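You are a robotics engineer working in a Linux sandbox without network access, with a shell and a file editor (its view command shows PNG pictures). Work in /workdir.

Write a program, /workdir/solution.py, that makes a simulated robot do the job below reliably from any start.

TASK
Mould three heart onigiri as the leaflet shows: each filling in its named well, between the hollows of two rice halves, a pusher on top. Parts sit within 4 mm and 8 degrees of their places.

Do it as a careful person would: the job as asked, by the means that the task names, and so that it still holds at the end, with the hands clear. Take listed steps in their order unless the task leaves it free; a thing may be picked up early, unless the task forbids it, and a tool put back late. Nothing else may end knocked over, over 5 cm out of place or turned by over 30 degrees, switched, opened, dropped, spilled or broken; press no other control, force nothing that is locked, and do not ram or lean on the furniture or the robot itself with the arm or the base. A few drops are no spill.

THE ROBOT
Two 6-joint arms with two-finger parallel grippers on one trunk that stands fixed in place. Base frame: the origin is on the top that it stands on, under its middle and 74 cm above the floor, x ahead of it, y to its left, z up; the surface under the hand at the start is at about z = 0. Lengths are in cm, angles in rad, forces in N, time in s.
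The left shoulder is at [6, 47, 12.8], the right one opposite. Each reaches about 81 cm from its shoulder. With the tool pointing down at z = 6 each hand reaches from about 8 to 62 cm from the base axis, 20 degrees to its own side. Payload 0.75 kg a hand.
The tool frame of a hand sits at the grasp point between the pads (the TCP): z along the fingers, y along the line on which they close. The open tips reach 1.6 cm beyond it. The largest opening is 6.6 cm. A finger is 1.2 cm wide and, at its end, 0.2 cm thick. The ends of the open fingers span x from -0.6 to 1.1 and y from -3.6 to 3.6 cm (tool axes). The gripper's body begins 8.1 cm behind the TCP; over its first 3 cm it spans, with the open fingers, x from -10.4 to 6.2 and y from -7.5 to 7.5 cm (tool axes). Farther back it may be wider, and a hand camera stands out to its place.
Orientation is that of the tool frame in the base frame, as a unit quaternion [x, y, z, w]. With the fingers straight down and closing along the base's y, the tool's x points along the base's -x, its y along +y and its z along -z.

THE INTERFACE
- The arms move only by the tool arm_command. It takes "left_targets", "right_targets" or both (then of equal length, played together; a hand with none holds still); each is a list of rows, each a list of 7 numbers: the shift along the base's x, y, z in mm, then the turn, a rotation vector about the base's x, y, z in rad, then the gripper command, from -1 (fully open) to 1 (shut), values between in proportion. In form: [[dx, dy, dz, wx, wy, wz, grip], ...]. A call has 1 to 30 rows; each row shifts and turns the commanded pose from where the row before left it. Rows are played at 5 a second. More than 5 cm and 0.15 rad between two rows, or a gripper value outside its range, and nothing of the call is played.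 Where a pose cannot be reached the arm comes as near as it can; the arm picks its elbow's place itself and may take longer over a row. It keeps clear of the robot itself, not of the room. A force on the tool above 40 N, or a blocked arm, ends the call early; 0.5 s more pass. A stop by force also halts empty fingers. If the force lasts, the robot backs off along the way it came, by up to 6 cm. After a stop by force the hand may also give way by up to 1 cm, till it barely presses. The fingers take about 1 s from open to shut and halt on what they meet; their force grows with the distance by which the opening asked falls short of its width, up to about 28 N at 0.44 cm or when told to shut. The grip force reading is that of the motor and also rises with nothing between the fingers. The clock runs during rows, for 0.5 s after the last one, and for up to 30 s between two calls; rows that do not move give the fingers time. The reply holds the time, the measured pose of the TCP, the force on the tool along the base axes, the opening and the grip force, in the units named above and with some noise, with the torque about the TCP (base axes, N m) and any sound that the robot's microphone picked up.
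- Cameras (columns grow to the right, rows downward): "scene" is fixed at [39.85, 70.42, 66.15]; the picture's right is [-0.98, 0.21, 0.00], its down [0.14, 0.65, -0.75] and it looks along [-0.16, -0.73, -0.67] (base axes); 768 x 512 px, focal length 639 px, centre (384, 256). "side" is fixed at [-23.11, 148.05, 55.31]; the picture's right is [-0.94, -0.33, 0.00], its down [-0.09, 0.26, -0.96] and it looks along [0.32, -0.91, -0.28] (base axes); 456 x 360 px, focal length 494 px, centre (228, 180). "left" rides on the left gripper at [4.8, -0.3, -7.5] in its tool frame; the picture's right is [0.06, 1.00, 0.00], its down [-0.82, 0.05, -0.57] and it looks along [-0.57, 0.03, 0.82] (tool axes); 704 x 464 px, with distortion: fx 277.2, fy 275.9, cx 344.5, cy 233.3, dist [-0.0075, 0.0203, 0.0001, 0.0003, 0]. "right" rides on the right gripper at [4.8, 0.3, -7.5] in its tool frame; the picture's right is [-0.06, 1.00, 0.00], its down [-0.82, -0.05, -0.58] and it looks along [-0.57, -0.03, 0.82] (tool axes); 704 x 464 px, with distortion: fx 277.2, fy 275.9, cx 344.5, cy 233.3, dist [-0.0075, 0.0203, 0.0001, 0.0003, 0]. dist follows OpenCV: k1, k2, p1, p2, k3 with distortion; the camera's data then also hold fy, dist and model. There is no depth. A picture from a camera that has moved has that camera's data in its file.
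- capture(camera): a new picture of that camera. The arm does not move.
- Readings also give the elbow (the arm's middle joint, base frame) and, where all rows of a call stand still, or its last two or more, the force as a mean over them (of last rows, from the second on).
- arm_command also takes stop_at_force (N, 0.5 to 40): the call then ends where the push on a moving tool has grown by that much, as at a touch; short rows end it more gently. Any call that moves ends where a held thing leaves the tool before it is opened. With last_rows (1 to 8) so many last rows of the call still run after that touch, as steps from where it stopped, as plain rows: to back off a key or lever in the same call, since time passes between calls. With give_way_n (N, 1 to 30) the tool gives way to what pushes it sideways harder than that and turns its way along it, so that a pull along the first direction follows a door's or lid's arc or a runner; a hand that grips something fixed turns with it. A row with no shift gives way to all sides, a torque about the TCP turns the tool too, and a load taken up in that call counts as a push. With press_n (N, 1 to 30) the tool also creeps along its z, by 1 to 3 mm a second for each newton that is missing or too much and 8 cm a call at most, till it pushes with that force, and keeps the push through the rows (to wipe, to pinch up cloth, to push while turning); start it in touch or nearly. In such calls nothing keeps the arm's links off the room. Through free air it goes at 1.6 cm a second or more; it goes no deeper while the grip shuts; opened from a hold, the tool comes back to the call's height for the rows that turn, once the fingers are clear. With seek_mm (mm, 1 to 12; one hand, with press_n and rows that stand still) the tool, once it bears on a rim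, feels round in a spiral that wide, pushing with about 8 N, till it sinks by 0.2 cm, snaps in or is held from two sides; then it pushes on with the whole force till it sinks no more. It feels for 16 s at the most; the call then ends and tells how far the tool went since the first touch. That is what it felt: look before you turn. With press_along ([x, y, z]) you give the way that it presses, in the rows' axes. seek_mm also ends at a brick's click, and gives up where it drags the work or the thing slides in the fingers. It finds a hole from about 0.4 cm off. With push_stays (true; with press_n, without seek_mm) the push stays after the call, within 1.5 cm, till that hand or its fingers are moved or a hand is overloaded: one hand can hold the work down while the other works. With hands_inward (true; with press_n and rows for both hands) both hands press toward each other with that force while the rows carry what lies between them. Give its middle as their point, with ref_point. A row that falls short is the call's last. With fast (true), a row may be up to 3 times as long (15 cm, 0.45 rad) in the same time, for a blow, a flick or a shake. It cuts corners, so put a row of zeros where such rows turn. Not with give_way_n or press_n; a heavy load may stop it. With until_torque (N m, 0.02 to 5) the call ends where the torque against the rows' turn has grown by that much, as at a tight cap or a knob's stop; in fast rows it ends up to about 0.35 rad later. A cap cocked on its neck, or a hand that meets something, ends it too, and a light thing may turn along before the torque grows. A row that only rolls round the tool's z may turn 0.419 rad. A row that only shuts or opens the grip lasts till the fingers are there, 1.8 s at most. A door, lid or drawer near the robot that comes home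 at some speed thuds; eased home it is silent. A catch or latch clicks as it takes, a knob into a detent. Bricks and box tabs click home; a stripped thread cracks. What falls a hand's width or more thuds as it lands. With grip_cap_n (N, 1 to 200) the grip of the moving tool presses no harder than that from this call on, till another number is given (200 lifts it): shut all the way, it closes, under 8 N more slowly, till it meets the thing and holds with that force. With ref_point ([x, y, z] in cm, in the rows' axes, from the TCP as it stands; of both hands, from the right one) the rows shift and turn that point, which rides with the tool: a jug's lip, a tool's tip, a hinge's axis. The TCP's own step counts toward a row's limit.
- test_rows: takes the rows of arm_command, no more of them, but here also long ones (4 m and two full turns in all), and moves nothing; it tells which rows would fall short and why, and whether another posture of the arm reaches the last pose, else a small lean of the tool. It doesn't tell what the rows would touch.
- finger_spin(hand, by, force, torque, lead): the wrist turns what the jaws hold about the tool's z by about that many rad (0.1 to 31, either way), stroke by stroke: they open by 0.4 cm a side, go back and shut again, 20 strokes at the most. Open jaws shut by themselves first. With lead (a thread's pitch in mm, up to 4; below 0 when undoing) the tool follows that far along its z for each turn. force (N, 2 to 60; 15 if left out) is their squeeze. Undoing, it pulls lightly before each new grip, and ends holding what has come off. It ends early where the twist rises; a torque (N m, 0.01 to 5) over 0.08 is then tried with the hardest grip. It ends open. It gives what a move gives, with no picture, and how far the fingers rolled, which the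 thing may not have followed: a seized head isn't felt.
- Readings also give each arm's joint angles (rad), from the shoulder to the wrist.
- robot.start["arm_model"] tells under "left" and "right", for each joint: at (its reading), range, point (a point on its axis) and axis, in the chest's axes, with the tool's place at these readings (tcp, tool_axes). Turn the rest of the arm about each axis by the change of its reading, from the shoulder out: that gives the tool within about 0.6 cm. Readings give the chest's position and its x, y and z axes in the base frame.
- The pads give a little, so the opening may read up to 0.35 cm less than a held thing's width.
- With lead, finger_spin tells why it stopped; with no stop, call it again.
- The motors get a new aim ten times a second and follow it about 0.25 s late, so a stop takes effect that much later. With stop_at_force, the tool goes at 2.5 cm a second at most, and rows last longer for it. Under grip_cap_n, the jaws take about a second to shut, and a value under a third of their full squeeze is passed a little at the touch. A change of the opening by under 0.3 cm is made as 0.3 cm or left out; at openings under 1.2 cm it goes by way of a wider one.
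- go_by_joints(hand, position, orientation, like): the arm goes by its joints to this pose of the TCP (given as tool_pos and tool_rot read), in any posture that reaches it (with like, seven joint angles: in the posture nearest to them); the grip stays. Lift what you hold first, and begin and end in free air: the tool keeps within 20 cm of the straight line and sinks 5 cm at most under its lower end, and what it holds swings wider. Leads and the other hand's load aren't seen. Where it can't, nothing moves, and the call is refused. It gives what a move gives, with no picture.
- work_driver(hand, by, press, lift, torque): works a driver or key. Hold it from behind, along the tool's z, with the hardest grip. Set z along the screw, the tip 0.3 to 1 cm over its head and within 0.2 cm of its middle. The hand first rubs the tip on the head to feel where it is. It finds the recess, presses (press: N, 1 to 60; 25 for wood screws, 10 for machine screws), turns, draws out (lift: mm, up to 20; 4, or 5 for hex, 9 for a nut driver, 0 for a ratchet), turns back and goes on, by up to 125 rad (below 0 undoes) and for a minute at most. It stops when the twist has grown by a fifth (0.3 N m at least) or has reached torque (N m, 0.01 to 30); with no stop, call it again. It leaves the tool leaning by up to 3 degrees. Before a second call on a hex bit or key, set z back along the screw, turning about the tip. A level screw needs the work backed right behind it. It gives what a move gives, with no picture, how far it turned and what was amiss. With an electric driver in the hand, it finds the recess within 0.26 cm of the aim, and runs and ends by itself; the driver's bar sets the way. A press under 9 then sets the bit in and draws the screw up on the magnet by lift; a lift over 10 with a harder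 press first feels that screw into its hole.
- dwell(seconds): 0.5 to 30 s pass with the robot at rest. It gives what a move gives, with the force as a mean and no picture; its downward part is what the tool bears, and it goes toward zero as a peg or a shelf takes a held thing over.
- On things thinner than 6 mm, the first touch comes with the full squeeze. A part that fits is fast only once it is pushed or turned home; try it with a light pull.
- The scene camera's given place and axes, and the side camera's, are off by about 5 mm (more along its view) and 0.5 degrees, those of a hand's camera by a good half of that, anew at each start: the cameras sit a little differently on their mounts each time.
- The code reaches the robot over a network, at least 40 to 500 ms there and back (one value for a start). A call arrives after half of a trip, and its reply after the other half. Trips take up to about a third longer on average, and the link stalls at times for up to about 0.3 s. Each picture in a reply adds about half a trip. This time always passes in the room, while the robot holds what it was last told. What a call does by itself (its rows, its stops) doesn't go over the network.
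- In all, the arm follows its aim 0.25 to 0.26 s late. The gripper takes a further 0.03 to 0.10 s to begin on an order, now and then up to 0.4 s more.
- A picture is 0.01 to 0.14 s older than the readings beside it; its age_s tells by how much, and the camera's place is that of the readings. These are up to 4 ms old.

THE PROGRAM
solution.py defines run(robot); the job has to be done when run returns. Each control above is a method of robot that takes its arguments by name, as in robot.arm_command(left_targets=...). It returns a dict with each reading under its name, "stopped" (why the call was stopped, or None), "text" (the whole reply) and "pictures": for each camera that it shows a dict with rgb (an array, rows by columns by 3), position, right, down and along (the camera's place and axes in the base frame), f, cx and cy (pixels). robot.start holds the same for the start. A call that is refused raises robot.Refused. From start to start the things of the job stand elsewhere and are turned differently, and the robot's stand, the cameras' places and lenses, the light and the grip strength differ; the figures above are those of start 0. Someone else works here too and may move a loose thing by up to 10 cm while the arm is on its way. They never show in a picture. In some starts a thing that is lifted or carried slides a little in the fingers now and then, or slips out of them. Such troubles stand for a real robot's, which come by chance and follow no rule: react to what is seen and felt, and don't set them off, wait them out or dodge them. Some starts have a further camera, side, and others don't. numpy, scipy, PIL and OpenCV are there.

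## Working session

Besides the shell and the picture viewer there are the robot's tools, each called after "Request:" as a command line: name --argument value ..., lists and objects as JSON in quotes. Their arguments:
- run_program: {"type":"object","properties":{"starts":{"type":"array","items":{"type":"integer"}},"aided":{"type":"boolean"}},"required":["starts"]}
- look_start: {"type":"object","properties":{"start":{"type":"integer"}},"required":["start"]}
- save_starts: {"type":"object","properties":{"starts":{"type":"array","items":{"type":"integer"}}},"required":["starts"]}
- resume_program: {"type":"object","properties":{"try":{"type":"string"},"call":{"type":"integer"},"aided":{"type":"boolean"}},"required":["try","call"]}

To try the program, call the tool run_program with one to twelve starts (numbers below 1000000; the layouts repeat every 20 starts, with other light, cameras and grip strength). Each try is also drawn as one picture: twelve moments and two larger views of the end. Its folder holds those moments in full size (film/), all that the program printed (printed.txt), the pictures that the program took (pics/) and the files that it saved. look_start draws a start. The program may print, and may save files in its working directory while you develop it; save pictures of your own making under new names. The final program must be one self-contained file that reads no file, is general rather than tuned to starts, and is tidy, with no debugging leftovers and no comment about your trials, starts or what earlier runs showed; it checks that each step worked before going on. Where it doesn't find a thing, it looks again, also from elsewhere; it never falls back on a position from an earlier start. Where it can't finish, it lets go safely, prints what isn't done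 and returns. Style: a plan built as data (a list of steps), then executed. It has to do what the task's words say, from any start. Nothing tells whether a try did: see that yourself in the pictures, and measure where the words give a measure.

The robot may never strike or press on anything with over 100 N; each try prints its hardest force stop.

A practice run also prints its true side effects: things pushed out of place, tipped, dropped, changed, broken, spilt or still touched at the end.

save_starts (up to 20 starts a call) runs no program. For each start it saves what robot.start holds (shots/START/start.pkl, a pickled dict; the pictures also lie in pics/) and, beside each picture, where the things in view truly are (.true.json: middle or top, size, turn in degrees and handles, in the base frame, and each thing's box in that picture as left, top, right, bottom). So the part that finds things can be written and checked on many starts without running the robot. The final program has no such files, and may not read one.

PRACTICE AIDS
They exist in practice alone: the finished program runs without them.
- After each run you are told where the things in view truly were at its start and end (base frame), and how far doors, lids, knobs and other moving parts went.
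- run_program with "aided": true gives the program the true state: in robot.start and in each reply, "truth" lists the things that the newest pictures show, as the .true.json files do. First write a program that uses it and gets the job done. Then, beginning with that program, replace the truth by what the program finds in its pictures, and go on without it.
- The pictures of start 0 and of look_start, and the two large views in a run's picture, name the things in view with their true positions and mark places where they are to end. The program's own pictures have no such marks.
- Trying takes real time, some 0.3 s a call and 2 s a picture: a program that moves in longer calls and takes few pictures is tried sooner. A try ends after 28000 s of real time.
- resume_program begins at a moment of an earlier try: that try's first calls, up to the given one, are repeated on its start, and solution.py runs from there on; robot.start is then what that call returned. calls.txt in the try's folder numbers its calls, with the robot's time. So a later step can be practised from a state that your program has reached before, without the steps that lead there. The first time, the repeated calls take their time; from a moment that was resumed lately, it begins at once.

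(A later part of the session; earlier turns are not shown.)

View /workdir/tmp/v.png

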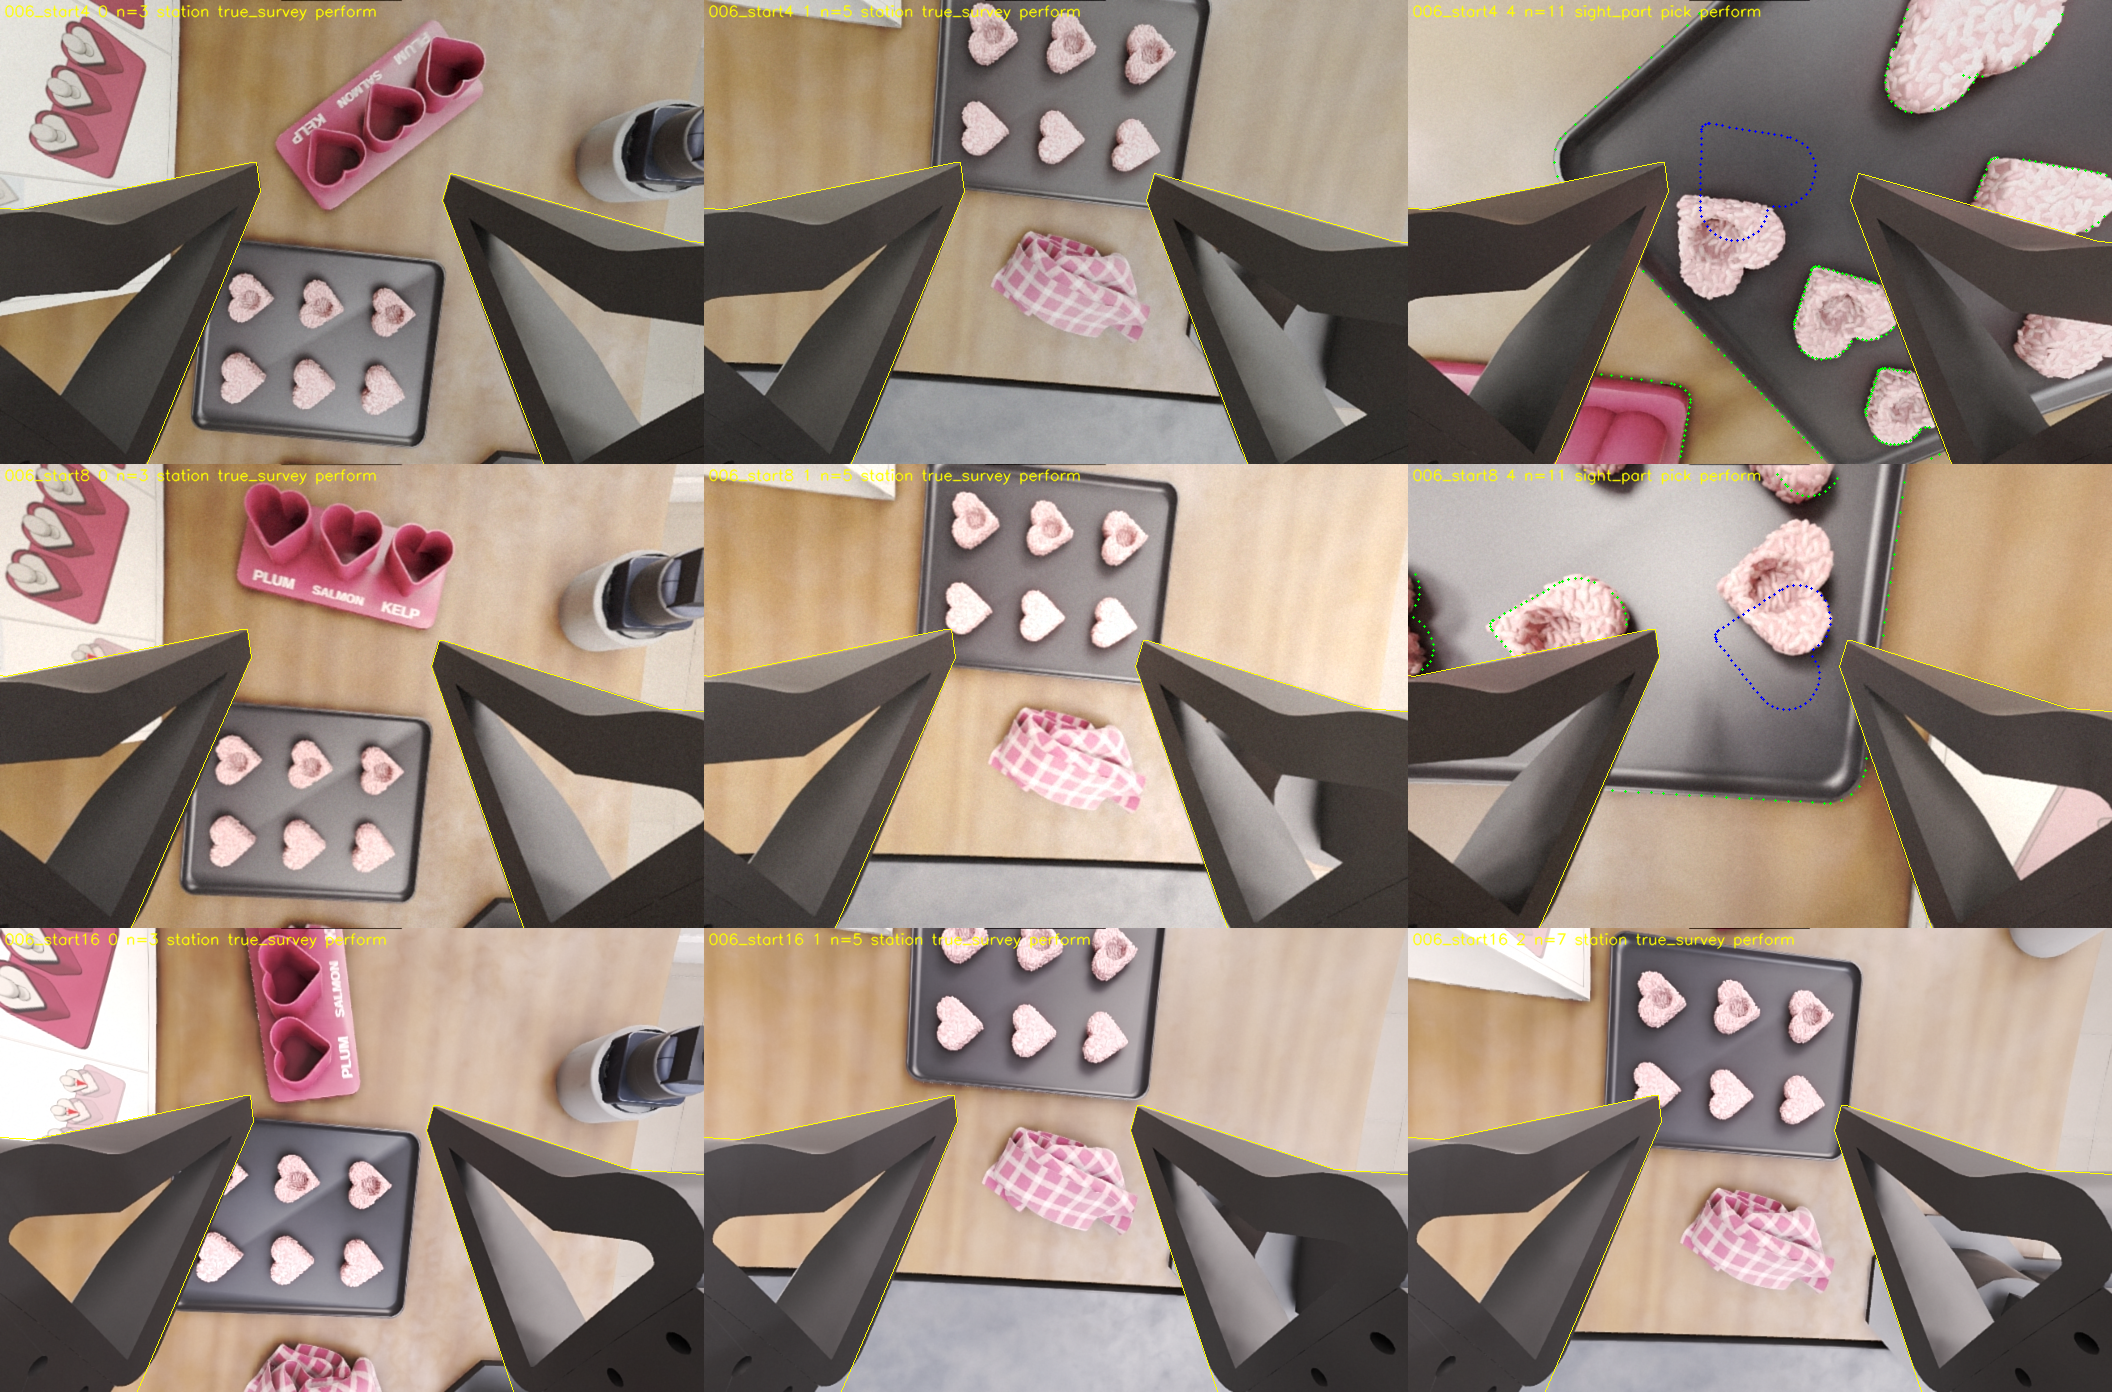

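```bash
cd /workdir; wc -l src/*.py dev.py; cat src/a_geometry.py src/b_shapes.py
```

```text
   91 src/a_geometry.py
   92 src/b_shapes.py
  266 src/c_vision.py
   63 src/d_chain.py
   96 src/e_hand.py
  196 src/f_arm.py
  237 src/h_job.py
  101 src/z_debug.py
  137 dev.py
 1279 total
"""Mould three heart onigiri: lower rice halves, fillings, upper rice halves, pushers.

Lengths are in cm and angles in rad unless a name says degrees. Poses are 4 x 4 matrices.
"""
from collections import namedtuple
from copy import copy

import cv2
import numpy as np
from scipy.spatial.transform import Rotation

X, Y, Z = np.eye(3)
deg = np.radians


# ---------------------------------------------------------------- geometry

def frame(origin=(0, 0, 0), axes=None):
    pose = np.eye(4)
    pose[:3, 3] = origin
    if axes is not None:
        pose[:3, :3] = axes
    return pose


def turn(vector):
    return cv2.Rodrigues(np.asarray(vector, float))[0]


def upright(x, y, z, yaw):
    return frame((x, y, z), turn(Z * yaw))


def inverse(pose):
    return frame(-pose[:3, 3] @ pose[:3, :3], pose[:3, :3].T)


def apply(pose, points):
    return np.asarray(points) @ pose[:3, :3].T + pose[:3, 3]


def gap(goal, pose):
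    """The shift and the rotation vector, in base axes, that take pose to goal."""
    spin = Rotation.from_matrix(goal[:3, :3] @ pose[:3, :3].T).as_rotvec()
    return np.r_[goal[:3, 3] - pose[:3, 3], spin]


def moved(pose, step):
    return frame(pose[:3, 3] + step[:3], turn(step[3:]) @ pose[:3, :3])


def raised(pose, height):
    return frame(Z * height) @ pose


def yaw_of(pose):
    return np.arctan2(pose[1, 0] - pose[0, 1], pose[0, 0] + pose[1, 1])


def tilt_of(pose):
    return np.arccos(np.clip(pose[2, 2], -1, 1))


def length(vectors):
    return np.linalg.norm(vectors, axis=-1)


def unit(vectors):
    return vectors / np.maximum(length(vectors), 1e-9)[..., None]


def angle_about(axis, start, end):
    start, end = start - axis * (axis @ start), end - axis * (axis @ end)
    return np.arctan2(axis @ np.cross(start, end), start @ end)


def angle_between(a, b):
    return np.arccos(np.clip(unit(a) @ unit(b), -1, 1))


def wrapped(angle):
    return (angle + np.pi) % (2 * np.pi) - np.pi


def depth_inside(hull_of, points):
    """How far each 2D point lies inside the convex hull of others; below 0 outside."""
    hull = cv2.convexHull(np.float32(hull_of))[:, 0]
    sides = unit(np.roll(hull, -1, axis=0) - hull)
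    inward = np.c_[-sides[:, 1], sides[:, 0]]
    return (points @ inward.T - (hull * inward).sum(1)).min(1)


# ---------------------------------------------------------------- the things and their shapes

def arc(start, end, count):
    angles = start + (end - start) * (np.arange(count) + 0.5) / count
    return np.c_[np.cos(angles), np.sin(angles), np.zeros(count)]


def circle(radius, y=0.0, count=36):
    normals = arc(0, 2 * np.pi, count)
    return normals * radius + Y * y, normals


def rounded_box(width, depth, radius):
    points, normals = [], []
    for k in range(4):
        a, b = (width / 2, depth / 2) if k % 2 == 0 else (depth / 2, width / 2)
        side = X * a + Y * np.linspace(radius - b, b - radius, int(3 * b))[:, None]
        corner = arc(0, np.pi / 2, 5)
        quarter = turn(Z * k * np.pi / 2)
        points.append(np.vstack([side, [a - radius, b - radius, 0] + radius * corner]) @ quarter.T)
        normals.append(np.vstack([np.tile(X, (len(side), 1)), corner]) @ quarter.T)
    return np.vstack(points), np.vstack(normals)


LOBE, LOBE_RADIUS = np.array([1.25, 0.96, 0]), 1.44
POINT, POINT_RADIUS = np.array([0, -2.1, 0]), 0.3
FLANK = (np.arctan2(*(LOBE - POINT)[1::-1]) - np.pi / 2
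         - np.arcsin((LOBE_RADIUS - POINT_RADIUS) / length(LOBE - POINT)))


def heart(grow=0.0, centre=(0, 0, 0)):
    """Points and outward normals of the heart, its lobes towards +y, grown all round."""
    big, small = LOBE_RADIUS + grow, POINT_RADIUS + grow
    point, flank = arc(-np.pi / 2, FLANK, 2), arc(FLANK, FLANK, 13)
    lobe = arc(FLANK, np.pi - np.arccos(LOBE[0] / big) - 0.1, 18)
    straight = np.linspace(POINT + small * flank[0], LOBE + big * flank[0], len(flank))
    points = np.vstack([POINT + small * point, straight, LOBE + big * lobe])
    normals = np.vstack([point, flank, lobe])
    mirror = np.array([-1, 1, 1])
    return (np.vstack([points, points[::-1] * mirror]) + centre,
            np.vstack([normals, normals[::-1] * mirror]))


class Contour:
    """An outline swept through rings of (growth, height), with the cue that shows its edge."""

    def __init__(self, outline, rings, cue=None, roughness=0.02):
        points, self.normals = outline
        self.rings = np.array([points + grow * self.normals + Z * z for grow, z in rings])
        self.cue, self.roughness = cue, roughness


Shape = namedtuple("Shape", "kind contours radius height")

TRAY_FLOOR, WELL_FLOOR, RIM = 0.4, 1.0, 5.1
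RICE_HEIGHT, HOLLOW_DEPTH = 1.6, 0.8
LIP, MOUTH = 0.43, 0.3
WELLS = {name: np.array([7.39 * k, 0.745, 0])
         for k, name in enumerate(("plum", "salmon", "kelp"), start=-1)}

MOULD = Shape("mould",
              [Contour(rounded_box(23.16, 10.35, 1.4), [(0, 0), (0, WELL_FLOOR)], "pink")]
              + [Contour(heart(LIP, at), [(0, RIM)], "lip") for at in WELLS.values()]
              + [Contour(heart(LIP, at), [(0.1, WELL_FLOOR), (0.05, RIM)]) for at in WELLS.values()],
              8.0, RIM)
TRAY = Shape("tray", [Contour(rounded_box(23, 28, 1.8), [(0, 1.15)], "cool", 0.08)], 12.0, 1.3)
RICE = Shape("rice", [Contour(heart(), [(0, 0.2), (0, 1.33)], "pale", 0.05)], 2.4, RICE_HEIGHT)
PUSHER = Shape("pusher", [Contour(heart(0.01), [(0, 0.05), (0, 0.46)], "pale"),
                          Contour(circle(1.17, 0.04), [(0, 2.45), (0, 3.42)], "pale"),
                          Contour(circle(0.75), [(0, 0.4), (0, 2.4)])], 2.4, 3.6)
FILLING = Shape("filling", [Contour(circle(0.85), [(-0.3, 0.1), (0, 0.5), (0, 1), (-0.35, 1.45)],
                                    "warm", 0.14)], 0.85, 1.6)


class Thing:
    """Something on the table; the origin of its pose lies under its middle.

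    `shown` is the share of its outline that was in view when it was last looked for, and
    `support` the share of that at which the picture had an edge.
    """

    def __init__(self, name, shape, pose):
        self.name, self.shape, self.pose = name, shape, pose
        self.shown, self.support = 0.0, 0.0

    def __str__(self):
        return self.name

    @property
    def at(self):
        return self.pose[:3, 3]
```

```bash
cd /workdir; cat src/c_vision.py
```

```text
# ---------------------------------------------------------------- pictures

FINGER_EDGES = np.array([[[1.70, 2.50, -3.05], [0.83, 0.17, 1.80]],
                         [[0.83, 0.00, 1.80], [-0.22, 0.00, 1.80]],
                         [[-0.22, 0.00, 1.80], [-2.48, 0.66, -4.32]]])
FINGER_BODY = np.array([[1.7, 2.5, -3.05], [0.83, 0.17, 1.8], [0.83, 0, 1.8], [-0.22, 0, 1.8],
                        [-3.0, 0.8, -5.7], [1.5, 0.9, -7.0], [1.8, 6.0, -6.0], [2.35, 3.0, -4.1]])
EDGE_CONTRAST = 0.03
ON_SUPPORT = np.array([1.0, 1.0, 0, 0, 0, 0.2])
FIXED = np.zeros(6)


def sample(image, pixels):
    flat = np.float32(pixels).reshape(len(pixels), -1, 2)
    values = cv2.remap(image, flat, None, cv2.INTER_LINEAR, borderMode=cv2.BORDER_REPLICATE)
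    return values.reshape(pixels.shape[:-1] + image.shape[2:])


def camera_pose(picture):
    axes = np.array([picture["right"], picture["down"], picture["along"]], float).T
    return frame(picture["position"], Rotation.from_matrix(axes).as_matrix())


def peaks(response, offsets):
    """The best offset of each row, the nearer ones preferred, and its response."""
    nearness = 1 - 0.4 * (offsets / offsets[-1]) ** 2
    k = np.clip((response * nearness).argmax(1), 1, len(offsets) - 2)
    a, b, c = (response[np.arange(len(k)), k + i] for i in (-1, 0, 1))
    fraction = np.clip(0.5 * (a - c) / np.minimum(a - 2 * b + c, -1e-6), -1, 1)
    return offsets[k] + fraction * (offsets[1] - offsets[0]), b


class View:
    """One picture of a hand's camera, with the best estimate of where that hand truly was."""

    def __init__(self, picture, tool, mount, opening):
        self.rgb = cv2.GaussianBlur(np.float32(picture["rgb"]), (0, 0), 0.8)
        self.focal = np.array([picture["f"], picture.get("fy", picture["f"])])
        self.centre = np.array([picture["cx"], picture["cy"]])
        self.lens = np.array(picture.get("dist", np.zeros(5)), float)
        self.tool, self.mount, self.opening = tool, mount, opening
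        r, g, b = np.log(self.rgb + 20).transpose(2, 0, 1)
        self.cues = {"pale": self.rgb.min(2) / 160, "pink": b - g, "cool": b - r, "warm": r - b,
                     "lip": g}
        self.fields = {}
        self.clear = self.clear_of_fingers()

    @property
    def camera(self):
        return self.tool @ self.mount

    def pixels(self, points):
        local = apply(inverse(self.camera), points)
        flat = np.clip(local[..., :2] / np.maximum(local[..., 2:], 0.2), -6, 6)
        x, y = flat[..., 0], flat[..., 1]
        k1, k2, p1, p2, k3 = self.lens
        r2 = np.minimum(x * x + y * y, 3.0)
        radial = 1 + r2 * (k1 + r2 * (k2 + r2 * k3))
        bent = np.stack([x * radial + 2 * p1 * x * y + p2 * (r2 + 2 * x * x),
                         y * radial + 2 * p2 * x * y + p1 * (r2 + 2 * y * y)], -1)
        return bent * self.focal + self.centre

    def slopes(self, points, normals):
        """Pixels along each picture normal for a cm of each point along the base axes."""
        base = self.pixels(points)
        return np.stack([((self.pixels(points + 0.01 * axis) - base) * normals).sum(1) / 0.01
                         for axis in (X, Y, Z)], 1)

    def finger(self, points, sign):
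        return apply(self.tool, (points + Y * self.opening / 2) * [1, sign, 1])

    def clear_of_fingers(self):
        """For each pixel, its distance from the fingers and from the picture's border."""
        free = np.zeros(self.rgb.shape[:2], np.uint8)
        free[2:-1, 1:-1] = 1
        for sign in (-1, 1):
            cv2.fillPoly(free, [np.int32(self.pixels(self.finger(FINGER_BODY, sign)))], 0)
        return cv2.distanceTransform(free, cv2.DIST_L2, 3)

    def find_mount(self):
        """Corrects the camera's place on the hand by the fingers' edges; returns the support."""
        along = np.linspace(0.1, 0.9, 24)[:, None]
        lines = [self.finger(edge, sign) for sign in (-1, 1) for edge in FINGER_EDGES]
        points = np.vstack([a + (b - a) * along for a, b in lines])
        ahead = np.vstack([a + (b - a) * (along + 0.01) for a, b in lines])
        normals = unit(self.pixels(ahead) - self.pixels(points))[:, ::-1] * [1, -1]
        tone = np.log(self.rgb + 20)

        def contrast(pixels, across):
            return length(sample(tone, pixels + 1.5 * across) - sample(tone, pixels - 1.5 * across))

        def shift_camera(shift):
            self.mount = frame(shift @ self.tool[:3, :3]) @ self.mount

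        grid = np.stack(np.meshgrid(*[np.linspace(-0.84, 0.84, 15)] * 3), -1).reshape(-1, 3)
        scores = np.minimum(contrast(self.pixels(points - grid[:, None]), normals), 0.4).sum(1)
        shift_camera(grid[scores.argmax()])
        for reach in (4, 3, 2, 2):
            offsets = np.arange(-reach, reach + 0.1, 0.5)
            profile = self.pixels(points)[:, None] + offsets[:, None] * normals[:, None]
            misses, strength = peaks(contrast(profile, normals[:, None]), offsets)
            weights = np.sqrt(np.minimum(strength, 0.5) / (1 + (3 * misses / reach) ** 2))
            slopes = self.slopes(points, normals) * weights[:, None]
            shift_camera(-np.linalg.lstsq(slopes, misses * weights, rcond=None)[0])
        self.clear = self.clear_of_fingers()
        return np.mean((abs(misses) < 1) & (strength > 0.2))

    def silhouette(self, contour, pose):
        """The contour's outermost points in the picture, and their outward normals there."""
        rings = apply(pose, contour.rings)
        pixels = self.pixels(rings)
        outward = contour.normals @ pose[:3, :3].T
        tangent = self.pixels(rings[-1] + 0.01 * np.cross(pose[:3, 2], outward)) - pixels[-1]
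        normals = unit(tangent)[:, ::-1] * [-1, 1]
        ring, index = (pixels * normals).sum(-1).argmax(0), np.arange(len(normals))
        return rings[ring, index], normals

    def solids(self, things):
        """What may hide other things: each contour's pixels and its top."""
        solids = []
        for thing in things:
            for contour in thing.shape.contours:
                if contour.cue in ("pale", "warm", None):
                    points = apply(thing.pose, contour.rings).reshape(-1, 3)
                    ahead = unit(points - self.camera[:3, 3]) @ self.camera[:3, 2] > 0.3
                    if ahead.sum() > 8:
                        solids.append((contour, thing, self.pixels(points[ahead]),
                                       points[:, 2].max()))
        return solids

    def outline(self, thing, solids, margin=4):
        """The thing's edge points that nothing hides, as (contour, points, normals)."""
        parts, total = [], 0
        for contour in thing.shape.contours:
            if contour.cue is None:
                continue
            points, normals = self.silhouette(contour, thing.pose)
            pixels = self.pixels(points)
            shown = sample(self.clear, pixels) > margin
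            total += len(shown)
            for other, owner, hull, top in solids:
                below = shown & (points[:, 2] < top - 0.2)
                if other is not contour or owner is not thing:
                    if below.any():
                        shown &= ~below | (depth_inside(hull, pixels) < -margin)
            for other in thing.shape.contours:
                if other.cue == contour.cue == "pale" and other is not contour:
                    hull = self.pixels(apply(thing.pose, other.rings)).reshape(-1, 2)
                    shown &= depth_inside(hull, pixels) < -margin
            if shown.any():
                parts.append((contour, points[shown], normals[shown]))
        thing.shown = sum(len(points) for _, points, _ in parts) / max(total, 1)
        return parts

    def edges(self, cue, points, normals, reach):
        """How far along its normal each point's edge lies, and whether there is one."""
        offsets = np.arange(-int(2 * reach) - 5, int(2 * reach) + 6) / 2
        profile = self.pixels(points)[:, None] + offsets[:, None] * normals[:, None]
        sideways = (normals[:, ::-1] * [1, -1])[:, None]
        values = sum(sample(self.cues[cue], profile + k * sideways) for k in (-1.5, 0, 1.5)) / 3
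        if cue == "lip":
            response = values[:, 5:-5] - np.maximum(values[:, :-10], values[:, 10:])
        else:
            response = values[:, 2:-8] - values[:, 8:-2]
        misses, strength = peaks(response, offsets[5:-5])
        return misses, strength > EDGE_CONTRAST * (1 if cue == "lip" else 2)

    def field(self, cue):
        """A blurred and levelled map of the cue's edges, to search in."""
        if cue not in self.fields:
            image = self.cues[cue]
            if cue == "lip":
                ridge = np.maximum(image - cv2.GaussianBlur(image, (0, 0), 2.5), 0)
                field = cv2.GaussianBlur(cv2.dilate(ridge / (ridge + 0.05), None), (0, 0), 1.5)
            else:
                soft = cv2.GaussianBlur(image, (0, 0), 2.0)
                slope = -np.dstack(np.gradient(soft)[::-1])
                field = slope / (length(slope)[..., None] + 0.03)
            field[self.clear < 3] = 0
            self.fields[cue] = np.float32(field)
        return self.fields[cue]

    def search(self, thing, others, radius, swing=0.0):
        """Slides and turns a thing on its support to where its edges suit the picture best."""
        start, hiding = thing.pose, self.solids(others)
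        step = max(2.5 * length(thing.at - self.camera[:3, 3]) / self.focal[0], radius / 12)
        ticks = np.arange(-round(radius / step), round(radius / step) + 1) * step
        shifts = np.stack(np.meshgrid(ticks, ticks, [0]), -1).reshape(-1, 3)
        shifts = shifts[length(shifts) <= radius + step / 2]
        turns = 0 if thing.shape is FILLING else round(swing * thing.shape.radius / 0.33)
        best, least = start, np.inf
        for yaw in np.linspace(-swing, swing, 2 * turns + 1) if turns else [0]:
            thing.pose = moved(start, np.r_[0, 0, 0, Z * yaw])
            scores, count = np.zeros(len(shifts)), 10
            for contour, points, normals in self.outline(thing, hiding + self.solids([thing])):
                values = sample(self.field(contour.cue), self.pixels(points[::2] + shifts[:, None]))
                scores += (values if values.ndim == 2 else (values * normals[::2]).sum(2)).sum(1)
                count += values.shape[1]
            costs = 0.03 * length(shifts) / radius - scores / count
            if costs.min() < least:
                best, least = frame(shifts[costs.argmin()]) @ thing.pose, costs.min()
        thing.pose = best

    def fit(self, spreads, hand_spread, others=(), reaches=(8, 5, 3, 2.5)):
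        """Fits things, and the hand's height and lean, to the edges in the picture.

        A spread tells how far each of the six coordinates may plausibly be off; 0 fixes it.
        """
        things = list(spreads)
        prior = [self.tool] + [thing.pose for thing in things]
        spread = np.concatenate([hand_spread] + list(spreads.values()))
        for reach in reaches:
            solids = self.solids(things + list(others))
            rows, misses, owners = [np.zeros((0, len(spread)))], [[]], [[]]
            for k, thing in enumerate(things, start=1):
                count = 0
                for contour, points, normals in self.outline(thing, solids):
                    slopes = self.slopes(points, normals)
                    noise = np.hypot(1, contour.roughness * length(slopes).mean())
                    miss, found = self.edges(contour.cue, points, normals, max(reach, 2.5 * noise))
                    count += len(found)
                    points, slopes, miss = points[found], slopes[found] / noise, miss / noise
                    row = np.zeros((len(points), len(spread)))
                    row[:, :6] = -np.c_[slopes, np.cross(points - self.tool[:3, 3], slopes)]
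                    row[:, 6 * k:6 * k + 6] = np.c_[slopes, np.cross(points - thing.at, slopes)]
                    rows.append(row * spread)
                    misses.append(miss[found])
                    owners.append(np.full(len(points), k))
                thing.support = 1 / max(count, 12)
            rows, misses, owners = np.vstack(rows), np.concatenate(misses), np.concatenate(owners)
            poses = [self.tool] + [thing.pose for thing in things]
            pull = np.concatenate([gap(*pair) for pair in zip(prior, poses)])
            pull = np.divide(pull, spread, out=np.zeros_like(pull), where=spread > 0)
            step = np.zeros(len(spread))
            for scale in (reach, reach / 2, reach / 3, reach / 3):
                weighted = rows.T / (1 + ((misses - rows @ step) / scale) ** 2) / 2
                step = np.linalg.solve(weighted @ rows + np.eye(len(step)), weighted @ misses + pull)
            close = abs(misses - rows @ step) < 1.8
            step = (step * spread).reshape(-1, 6)
            self.tool = moved(self.tool, step[0])
            for k, thing in enumerate(things, start=1):
                thing.pose = moved(thing.pose, step[k])
                thing.support *= np.sum(close & (owners == k))
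        variance = np.diag(np.linalg.inv(weighted @ rows + np.eye(len(spread))))
        return (np.sqrt(variance) * spread).reshape(-1, 6)

    def trace(self, thing):
        """The thing's shape with the very outline that this picture shows of it."""
        contours = []
        for contour, points, normals in self.outline(thing, self.solids([thing]), margin=6):
            slopes = self.slopes(points, normals)
            reach = 3 + 2 * contour.roughness * length(slopes).mean()
            miss, found = self.edges(contour.cue, points, normals, reach)
            points = points + slopes * (miss / length(slopes) ** 2)[:, None]
            outward = unit(slopes @ thing.pose[:3, :3] * [1, 1, 0])
            if found.sum() > 2:
                outline = apply(inverse(thing.pose), points[found]), outward[found]
                contours.append(Contour(outline, [(0, 0)], contour.cue))
        return thing.shape._replace(contours=contours)

    def from_hand(self):
        """The same picture, with places given in the tool frame."""
        view = copy(self)
        view.tool = np.eye(4)
        return view
```

```bash
cd /workdir; cat src/d_chain.py src/e_hand.py src/f_arm.py
```

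```text
# ---------------------------------------------------------------- kinematics

JOINTS = [0, 1, 3, 4, 5, 6]


class Chain:
    """The six joints of one arm: base, shoulder, elbow, forearm roll, wrist bend, hand roll."""

    def __init__(self, model, chest):
        self.home = np.array(model["at"])[JOINTS]
        self.limits = np.array(model["range"])[JOINTS].T
        self.points = apply(chest, np.array(model["point"])[JOINTS])
        self.axes = unit(np.array(model["axis"])[JOINTS]) @ chest[:3, :3].T
        axes = Rotation.from_matrix(np.array(model["tool_axes"]).T).as_matrix()
        self.tool = chest @ frame(model["tcp"], axes)
        self.shoulder, self.elbow, self.wrist = self.points[[1, 2, 4]]
        self.wrist_in_tool = apply(inverse(self.tool), self.wrist)

    def links(self, posture):
        pose, poses = np.eye(4), []
        for axis, point, angle in zip(self.axes, self.points, posture - self.home):
            spin = turn(axis * angle)
            pose = pose @ frame(point - spin @ point, spin)
            poses.append(pose)
        return poses

    def pose(self, posture):
        return self.links(posture)[-1] @ self.tool

    def jacobian(self, posture):
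        links = self.links(posture)
        axes = np.array([link[:3, :3] @ axis for link, axis in zip(links, self.axes)])
        points = np.array([apply(link, point) for link, point in zip(links, self.points)])
        return np.c_[np.cross(axes, (links[-1] @ self.tool)[:3, 3] - points), axes].T

    def stretch(self, pose):
        """The wrist's distance from the shoulder with the tool at this pose."""
        return length(apply(pose, self.wrist_in_tool) - self.shoulder)

    def solve(self, pose):
        """The posture for a tool pose, with the elbow up and the wrist bent down."""
        base, shoulder, elbow, roll, bend, hand = self.axes
        upper, fore = self.shoulder - self.elbow, self.wrist - self.elbow
        reach, wanted = self.wrist - self.shoulder, apply(pose, self.wrist_in_tool) - self.shoulder
        cosine = (upper @ upper + fore @ fore - wanted @ wanted) / (2 * length(upper) * length(fore))
        inner = angle_about(elbow, upper, fore)
        steps = [angle_about(base, reach, wanted), 0, np.arccos(np.clip(cosine, -1, 1))]
        steps[2] = np.sign(inner) * steps[2] - inner
        steps[1] = angle_about(shoulder, turn(elbow * steps[2]) @ fore - upper,
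                               turn(-base * steps[0]) @ wanted)
        arm = turn(base * steps[0]) @ turn(shoulder * steps[1]) @ turn(elbow * steps[2])
        rest = arm.T @ pose[:3, :3] @ self.tool[:3, :3].T
        steps.append(angle_about(roll, hand, rest @ hand))
        rest = turn(-roll * steps[3]) @ rest
        steps.append(angle_about(bend, hand, rest @ hand))
        steps.append(angle_about(hand, bend, turn(-bend * steps[4]) @ rest @ bend))
        return wrapped(self.home + steps)

    def slack(self, posture):
        """How far the nearest joint is from the end of its range."""
        return min((posture - self.limits[0]).min(), (self.limits[1] - posture).min())


# ---------------------------------------------------------------- the hand, its grips and its room

def lattice(*spans):
    ticks = [np.linspace(low, high, count) for low, high, count in spans]
    return np.stack(np.meshgrid(*ticks), -1).reshape(-1, 3)


HAND_BODY = np.vstack([lattice((-10.4, 6.2, 8), (-3, 3, 3), (-12, -8.1, 2)),
                       lattice((-4, 3, 3), (-7.5, 7.5, 7), (-11, -8.1, 2)),
                       lattice((-2.5, 2, 2), (-6, 6, 5), (-6, -4, 2)),
                       lattice((-3.5, 3.5, 2), (-3.5, 3.5, 2), (-23, -14, 3))])
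TIP, PAD = np.array([-0.22, 0, 1.8]), np.array([0.2, 0, 1.55])
WIDE_OPEN, STRETCH = 6.6, 58.5
LEAFLET_FOOT, LEAFLET_LEAN, LEAFLET_SPAN = 50.0, 0.56, (-29, 25)
POLE = np.array([0, 2])


def fingers(opening):
    """Points along the outer edges of both fingers, in the tool frame."""
    up = np.linspace(0, 3.6, 25)
    return np.vstack([np.c_[x, sign * (opening / 2 + 0.17 + 0.47 * up), TIP[2] - up]
                      for sign in (-1, 1) for x in (-0.22 - 0.38 * up, 0.83 + 0.19 * up)])


def pointing(heading, tilt):
    """Tool axes with the camera towards the heading and the tips leaning that way."""
    return turn(Z * heading) @ turn(-Y * tilt) @ np.diag([1.0, -1.0, -1.0])


def heading_of(pose):
    return np.arctan2(-pose[0, 1], pose[1, 1]) + np.pi


def distance_to(things, points):
    """How near any of the points comes to any of the things."""
    nearest = np.inf
    for thing in things:
        local = apply(inverse(thing.pose), points)
        if thing.shape is MOULD:
            aside = length(np.maximum(abs(local - WELLS["salmon"])[:, :2] - (10.7, 3.1), 0))
        else:
            aside = np.maximum(length(local[:, :2]) - 1.2 * thing.shape.radius, 0)
        above = np.maximum(local[:, 2] - thing.shape.height, 0)
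        nearest = min(nearest, np.hypot(aside, above).min())
    return nearest


def room_around(pose, things):
    """The free space round the hand's body: to the trays, leaflet, camera pole and things."""
    points = apply(pose, HAND_BODY)
    x, y, z = points.T
    leaflet = np.maximum((LEAFLET_FOOT + LEAFLET_LEAN * z - x) / np.hypot(1, LEAFLET_LEAN),
                         np.maximum(LEAFLET_SPAN[0] - y, y - LEAFLET_SPAN[1]) + 1.5)
    return min(z.min() - TRAY.height, leaflet.min(), length(points[:, :2] - POLE).min() - 7,
               distance_to(things, points))


Pinch = namedtuple("Pinch", "centre heading width cost")
Handling = namedtuple("Handling", "pinches tips opening force release")


def heart_pinches():
    normal = arc(FLANK, FLANK, 1)[0]
    half = LOBE[0] * normal[0]
    centre = LOBE * [-1, 1, 1] + half * normal
    flanks = [Pinch(centre * [sign, 1, 1], sign * FLANK + side, 2 * (half + LOBE_RADIUS), 0)
              for sign in (1, -1) for side in (np.pi / 2, -np.pi / 2)]
    return flanks + [Pinch(np.zeros(3), heading, 4.7, 2) for heading in (0, np.pi)]


def round_pinches(width):
    return [Pinch(np.zeros(3), deg(heading), width, 0) for heading in range(0, 360, 15)]


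HANDLING = {"rice": Handling(heart_pinches(), 0.9, WIDE_OPEN, 4, 0.7),
            "filling": Handling(round_pinches(1.7), 0.6, 3.6, 3, 0.45),
            "pusher": Handling(round_pinches(2.35), 2.4, 4.6, 10, 0.7)}


def grip_pose(pinch, tilt, tips):
    """The tool's pose in the frame of the part that it pinches with its tips at that height."""
    axes = pointing(pinch.heading, tilt)
    x, y, _ = pinch.centre - axes @ PAD
    return frame((x, y, tips - axes[2] @ TIP), axes)


def release_height(grip, opening, seat):
    """How low a held part gets over its seat in a well before the fingers near the mould."""
    points = apply(grip, fingers(opening))
    wall, outward = heart(MOUTH - 0.22)
    nearest = length(points[:, None, :2] - wall[:, :2]).argmin(1)
    inside = ((wall[nearest] - points) * outward[nearest]).sum(1) > 0
    floor = np.where(inside, WELL_FLOOR + RICE_HEIGHT, RIM)
    return max(seat + 0.1, (floor + 0.2 - points[:, 2]).max())


# ---------------------------------------------------------------- one arm

class Trouble(Exception):
    """A move or a check did not go as it should."""


SAG = np.array([0, 0.021, 0.011, 0, 0, 0])
PLAY = np.array([0.005, 0.039, 0.016, 0.004, 0.006, 0.006])
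SCATTER = np.array([0.0017, 0.003, 0.003, 0.003, 0.003, 0.003])
TOLERANCE = np.array([0.06, 0.06, 0.11, deg(1.2), deg(1.2), deg(1.0)])
HAND_DOUBT = np.array([0, 0, 0.8, deg(4), deg(4), 0])


def glide(start, goal, spin=0.0):
    """Poses from start to goal that turn about the vertical by spin on the way."""
    step = gap(frame(goal[:3, 3], turn(-Z * spin) @ goal[:3, :3]), start)
    count = int(max(length(step[:3]) / 3.5, (length(step[3:]) + abs(spin)) / 0.125)) + 1
    return [moved(moved(start, step * k / count), np.r_[0, 0, 0, Z * spin * k / count])
            for k in range(1, count + 1)]


class Lag:
    """A Kalman filter on each joint's sag and play, by which it comes to rest off its aim."""

    def __init__(self):
        self.terms = np.c_[SAG, PLAY / 2]
        self.variance = np.array([np.diag([0.01, 0.001 + 0.07 * play]) ** 2 for play in PLAY])

    def expected(self, way):
        return self.terms[:, 0] - way * self.terms[:, 1]

    def learn(self, lag, way, driven, travel):
        self.variance[:, 0, 0] += (0.02 * travel) ** 2 + 0.0012 ** 2
        slope = np.c_[np.ones(6), -way] * driven[:, None]
        spread = np.einsum("jab,jb->ja", self.variance, slope)
        gain = spread / ((slope * spread).sum(1) + SCATTER ** 2)[:, None]
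        self.terms += gain * (lag - self.expected(way))[:, None]
        self.variance -= gain[:, :, None] * spread[:, None]


class Arm:
    """Steers one arm joint by joint, so that each joint's sag and play can be made up for.

    `posture` is what the motors read, `aim` what they were last told, and `offset` how far the
    pictures show the tool's height and lean to be from what is read.
    """

    def __init__(self, robot, side):
        self.robot, self.side = robot, side
        start = robot.start
        axes = Rotation.from_matrix(np.array(start["chest axes"]).T).as_matrix()
        self.chain = Chain(start["arm_model"][side], frame(start["chest position"], axes))
        self.posture, self.aim = self.chain.home, self.chain.home - SAG
        self.lag, self.way = Lag(), np.zeros(6)
        self.offset, self.doubt = np.zeros(6), HAND_DOUBT
        self.nominal_mount = inverse(self.chain.tool) @ camera_pose(start["pictures"][side])
        self.mount, self.mount_support = self.nominal_mount, 0.0
        self.grip, self.opening = -1.0, start[side + "_grip_width"]
        self.outward = np.sign(self.chain.shoulder[1])

    @property
    def tool(self):
        return moved(self.chain.pose(self.posture), self.offset)

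    def posture_for(self, pose):
        return self.chain.solve(moved(pose, -self.offset))

    def within_reach(self, pose):
        """The pose, drawn level towards the shoulder as far as the arm's reach needs."""
        wrist = apply(moved(pose, -self.offset), self.chain.wrist_in_tool) - self.chain.shoulder
        excess = length(wrist[:2]) - np.sqrt(max(STRETCH ** 2 - wrist[2] ** 2, 0))
        return frame(-unit(wrist * [1, 1, 0]) * max(excess, 0)) @ pose

    def strain(self, pose, things):
        """0 for an easy pose, rising as reach, joint range or room run out, infinite beyond."""
        read = moved(pose, -self.offset)
        posture = self.chain.solve(read)
        reserves = np.array([(STRETCH + 0.4 - self.chain.stretch(read)) / 5.5,
                             (self.chain.slack(posture) - 0.06) / 0.32,
                             (posture[4] - 0.25) / 0.35, (room_around(pose, things) - 1) / 2])
        return np.inf if reserves.min() < 0 else 4 * np.sum(np.maximum(1 - reserves, 0) ** 2)

    def send(self, aims, **options):
        """Plays the postures as rows and takes the readings."""
        rows = []
        for aim in aims:
            size = gap(self.chain.pose(aim), self.chain.pose(self.aim))
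            count = int(max(length(size[:3]) / 4.7, length(size[3:]) / 0.143)) + 1
            poses = [self.chain.pose(q) for q in np.linspace(self.aim, aim, count + 1)]
            rows += [[*(gap(b, a) * [10, 10, 10, 1, 1, 1]).tolist(), self.grip]
                     for a, b in zip(poses, poses[1:])]
            self.aim = aim
        for first in range(0, len(rows), 30):
            options[self.side + "_targets"] = rows[first:first + 30]
            reply = self.robot.arm_command(**options)
            self.opening = reply[self.side + "_grip_width"]
            self.posture = np.array(reply[self.side + "_joint angles"])[JOINTS]
            if reply["stopped"]:
                self.aim, self.lag, self.way = self.posture - SAG, Lag(), np.zeros(6)
                self.doubt = HAND_DOUBT
                raise Trouble(f"the {self.side} arm stopped: {reply['stopped']}")

    def follow(self, postures):
        """Moves through the postures, each joint led by its sag and half its play."""
        before, reached, aims = self.posture, self.posture, [self.aim]
        for posture in postures:
            moving = abs(posture - reached) > 0.0007
            self.way = np.where(moving, np.sign(posture - reached), self.way)
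            reached = np.where(moving, posture, reached)
            aims.append(np.where(moving, posture - self.lag.expected(self.way), aims[-1]))
        self.send(aims[1:] + aims[-1:])
        travel = length(self.posture - before)
        self.lag.learn(self.posture - self.aim, self.way, reached != before, travel)
        self.doubt = np.minimum(self.doubt + 0.4 * HAND_DOUBT * travel, HAND_DOUBT)

    def error(self, goal):
        """How far the tool is from a pose, in tolerances."""
        return abs(gap(goal, self.tool) / TOLERANCE).max()

    def settle(self, goal, tries=1):
        """Brings the tool to a pose nearby; shoulder and elbow rest where the others will do."""
        for _ in range(tries):
            if self.error(goal) < 1:
                return
            error = gap(goal, self.tool) / TOLERANCE
            jacobian = self.chain.jacobian(self.posture) / TOLERANCE[:, None]
            posture = self.posture_for(goal)
            for used in ([1, 0, 0, 1, 1, 1], [1, 1, 0, 1, 1, 1]):
                step = np.linalg.lstsq(jacobian * used, error, rcond=None)[0]
                if abs(error).max() < 8 and abs(jacobian @ step - error).max() < 0.7:
                    posture = self.posture + step * used
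                    break
            if self.chain.slack(posture) < 0.02 or abs(posture - self.posture).max() > 1:
                raise Trouble(f"the {self.side} arm is at the end of its range")
            count = int(length(gap(goal, self.tool)[:3]) / 1.2) + 1
            self.follow(np.linspace(self.posture, posture, count + 1)[1:])

    def routes(self, goal, height):
        """Ways up to that height, across and down, which turn the hand at different places."""
        start = self.tool
        up, over = (raised(pose, max(height - pose[2, 3], 0)) for pose in (start, goal))
        by_joints = ((self.posture_for(over) - self.posture) * self.chain.axes[:, 2])[[0, 5]].sum()
        spin = by_joints + wrapped(heading_of(goal) - heading_of(start) - by_joints)
        hub = np.array([30, 24 * self.outward, max(up[2, 3], over[2, 3])])
        for place in (None, up[:3, 3], over[:3, 3], hub):
            first, last = (pose if place is None else frame(place, pose[:3, :3])
                           for pose in (up, over))
            route = (glide(start, up) + glide(up, first) + glide(first, last, spin)
                     + glide(last, over) + glide(over, goal))
            yield [self.within_reach(pose) for pose in route]

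    def travel(self, goal, height, things):
        """Goes to a far pose by the easiest route; what the hand holds stays level."""
        best, least, start = None, np.inf, self.tool
        for route in self.routes(goal, height):
            postures = np.array([self.posture] + [self.posture_for(pose) for pose in route])
            if len(route) / 30 < least and abs(np.diff(postures, axis=0)).max() < 0.6:
                away = [pose for pose in route if length(gap(pose, start)[:2]) > 2
                        or length(gap(pose, start)[3:]) > 0.1] or route[-1:]
                cost = len(route) / 30 + max(self.strain(pose, things) for pose in away)
                if cost < least:
                    best, least = postures, cost
        if best is None:
            raise Trouble(f"the {self.side} arm has no free way")
        self.follow(best[1:][np.r_[abs(np.diff(best[:-1], axis=0)).max(1) > 1e-4, True]])

    def set_opening(self, opening):
        grip = float(np.clip(1 - 2 * opening / WIDE_OPEN, -1, 1))
        if grip != self.grip:
            self.grip = grip
            self.send([self.aim] * 2)

    def squeeze(self, force):
        self.grip = 1.0
        self.send([self.aim] * 4, grip_cap_n=force)

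    def view_of(self, picture):
        """The picture as a view; the open fingers in it tell how the camera sits on the hand."""
        self.posture = self.chain.solve(camera_pose(picture) @ inverse(self.nominal_mount))
        if self.grip == -1 and self.mount_support < 0.9 and self.tool[2, 3] > 15:
            view = View(picture, self.tool, self.nominal_mount, self.opening)
            support = view.find_mount()
            if support > self.mount_support:
                self.mount, self.mount_support = view.mount, support
        return View(picture, self.tool, self.mount, self.opening)

    def look(self):
        return self.view_of(self.robot.capture(camera=self.side)["pictures"][self.side])

    def fit(self, view, things, others=(), reaches=(8, 5, 3, 2.5)):
        """Fits things to a picture just taken, and learns the tool's true height and lean."""
        spreads = dict.fromkeys(things, ON_SUPPORT)
        self.doubt = view.fit(spreads, self.doubt + 0.06 * HAND_DOUBT, others, reaches)[0]
        self.offset = gap(view.tool, self.chain.pose(self.posture))
```

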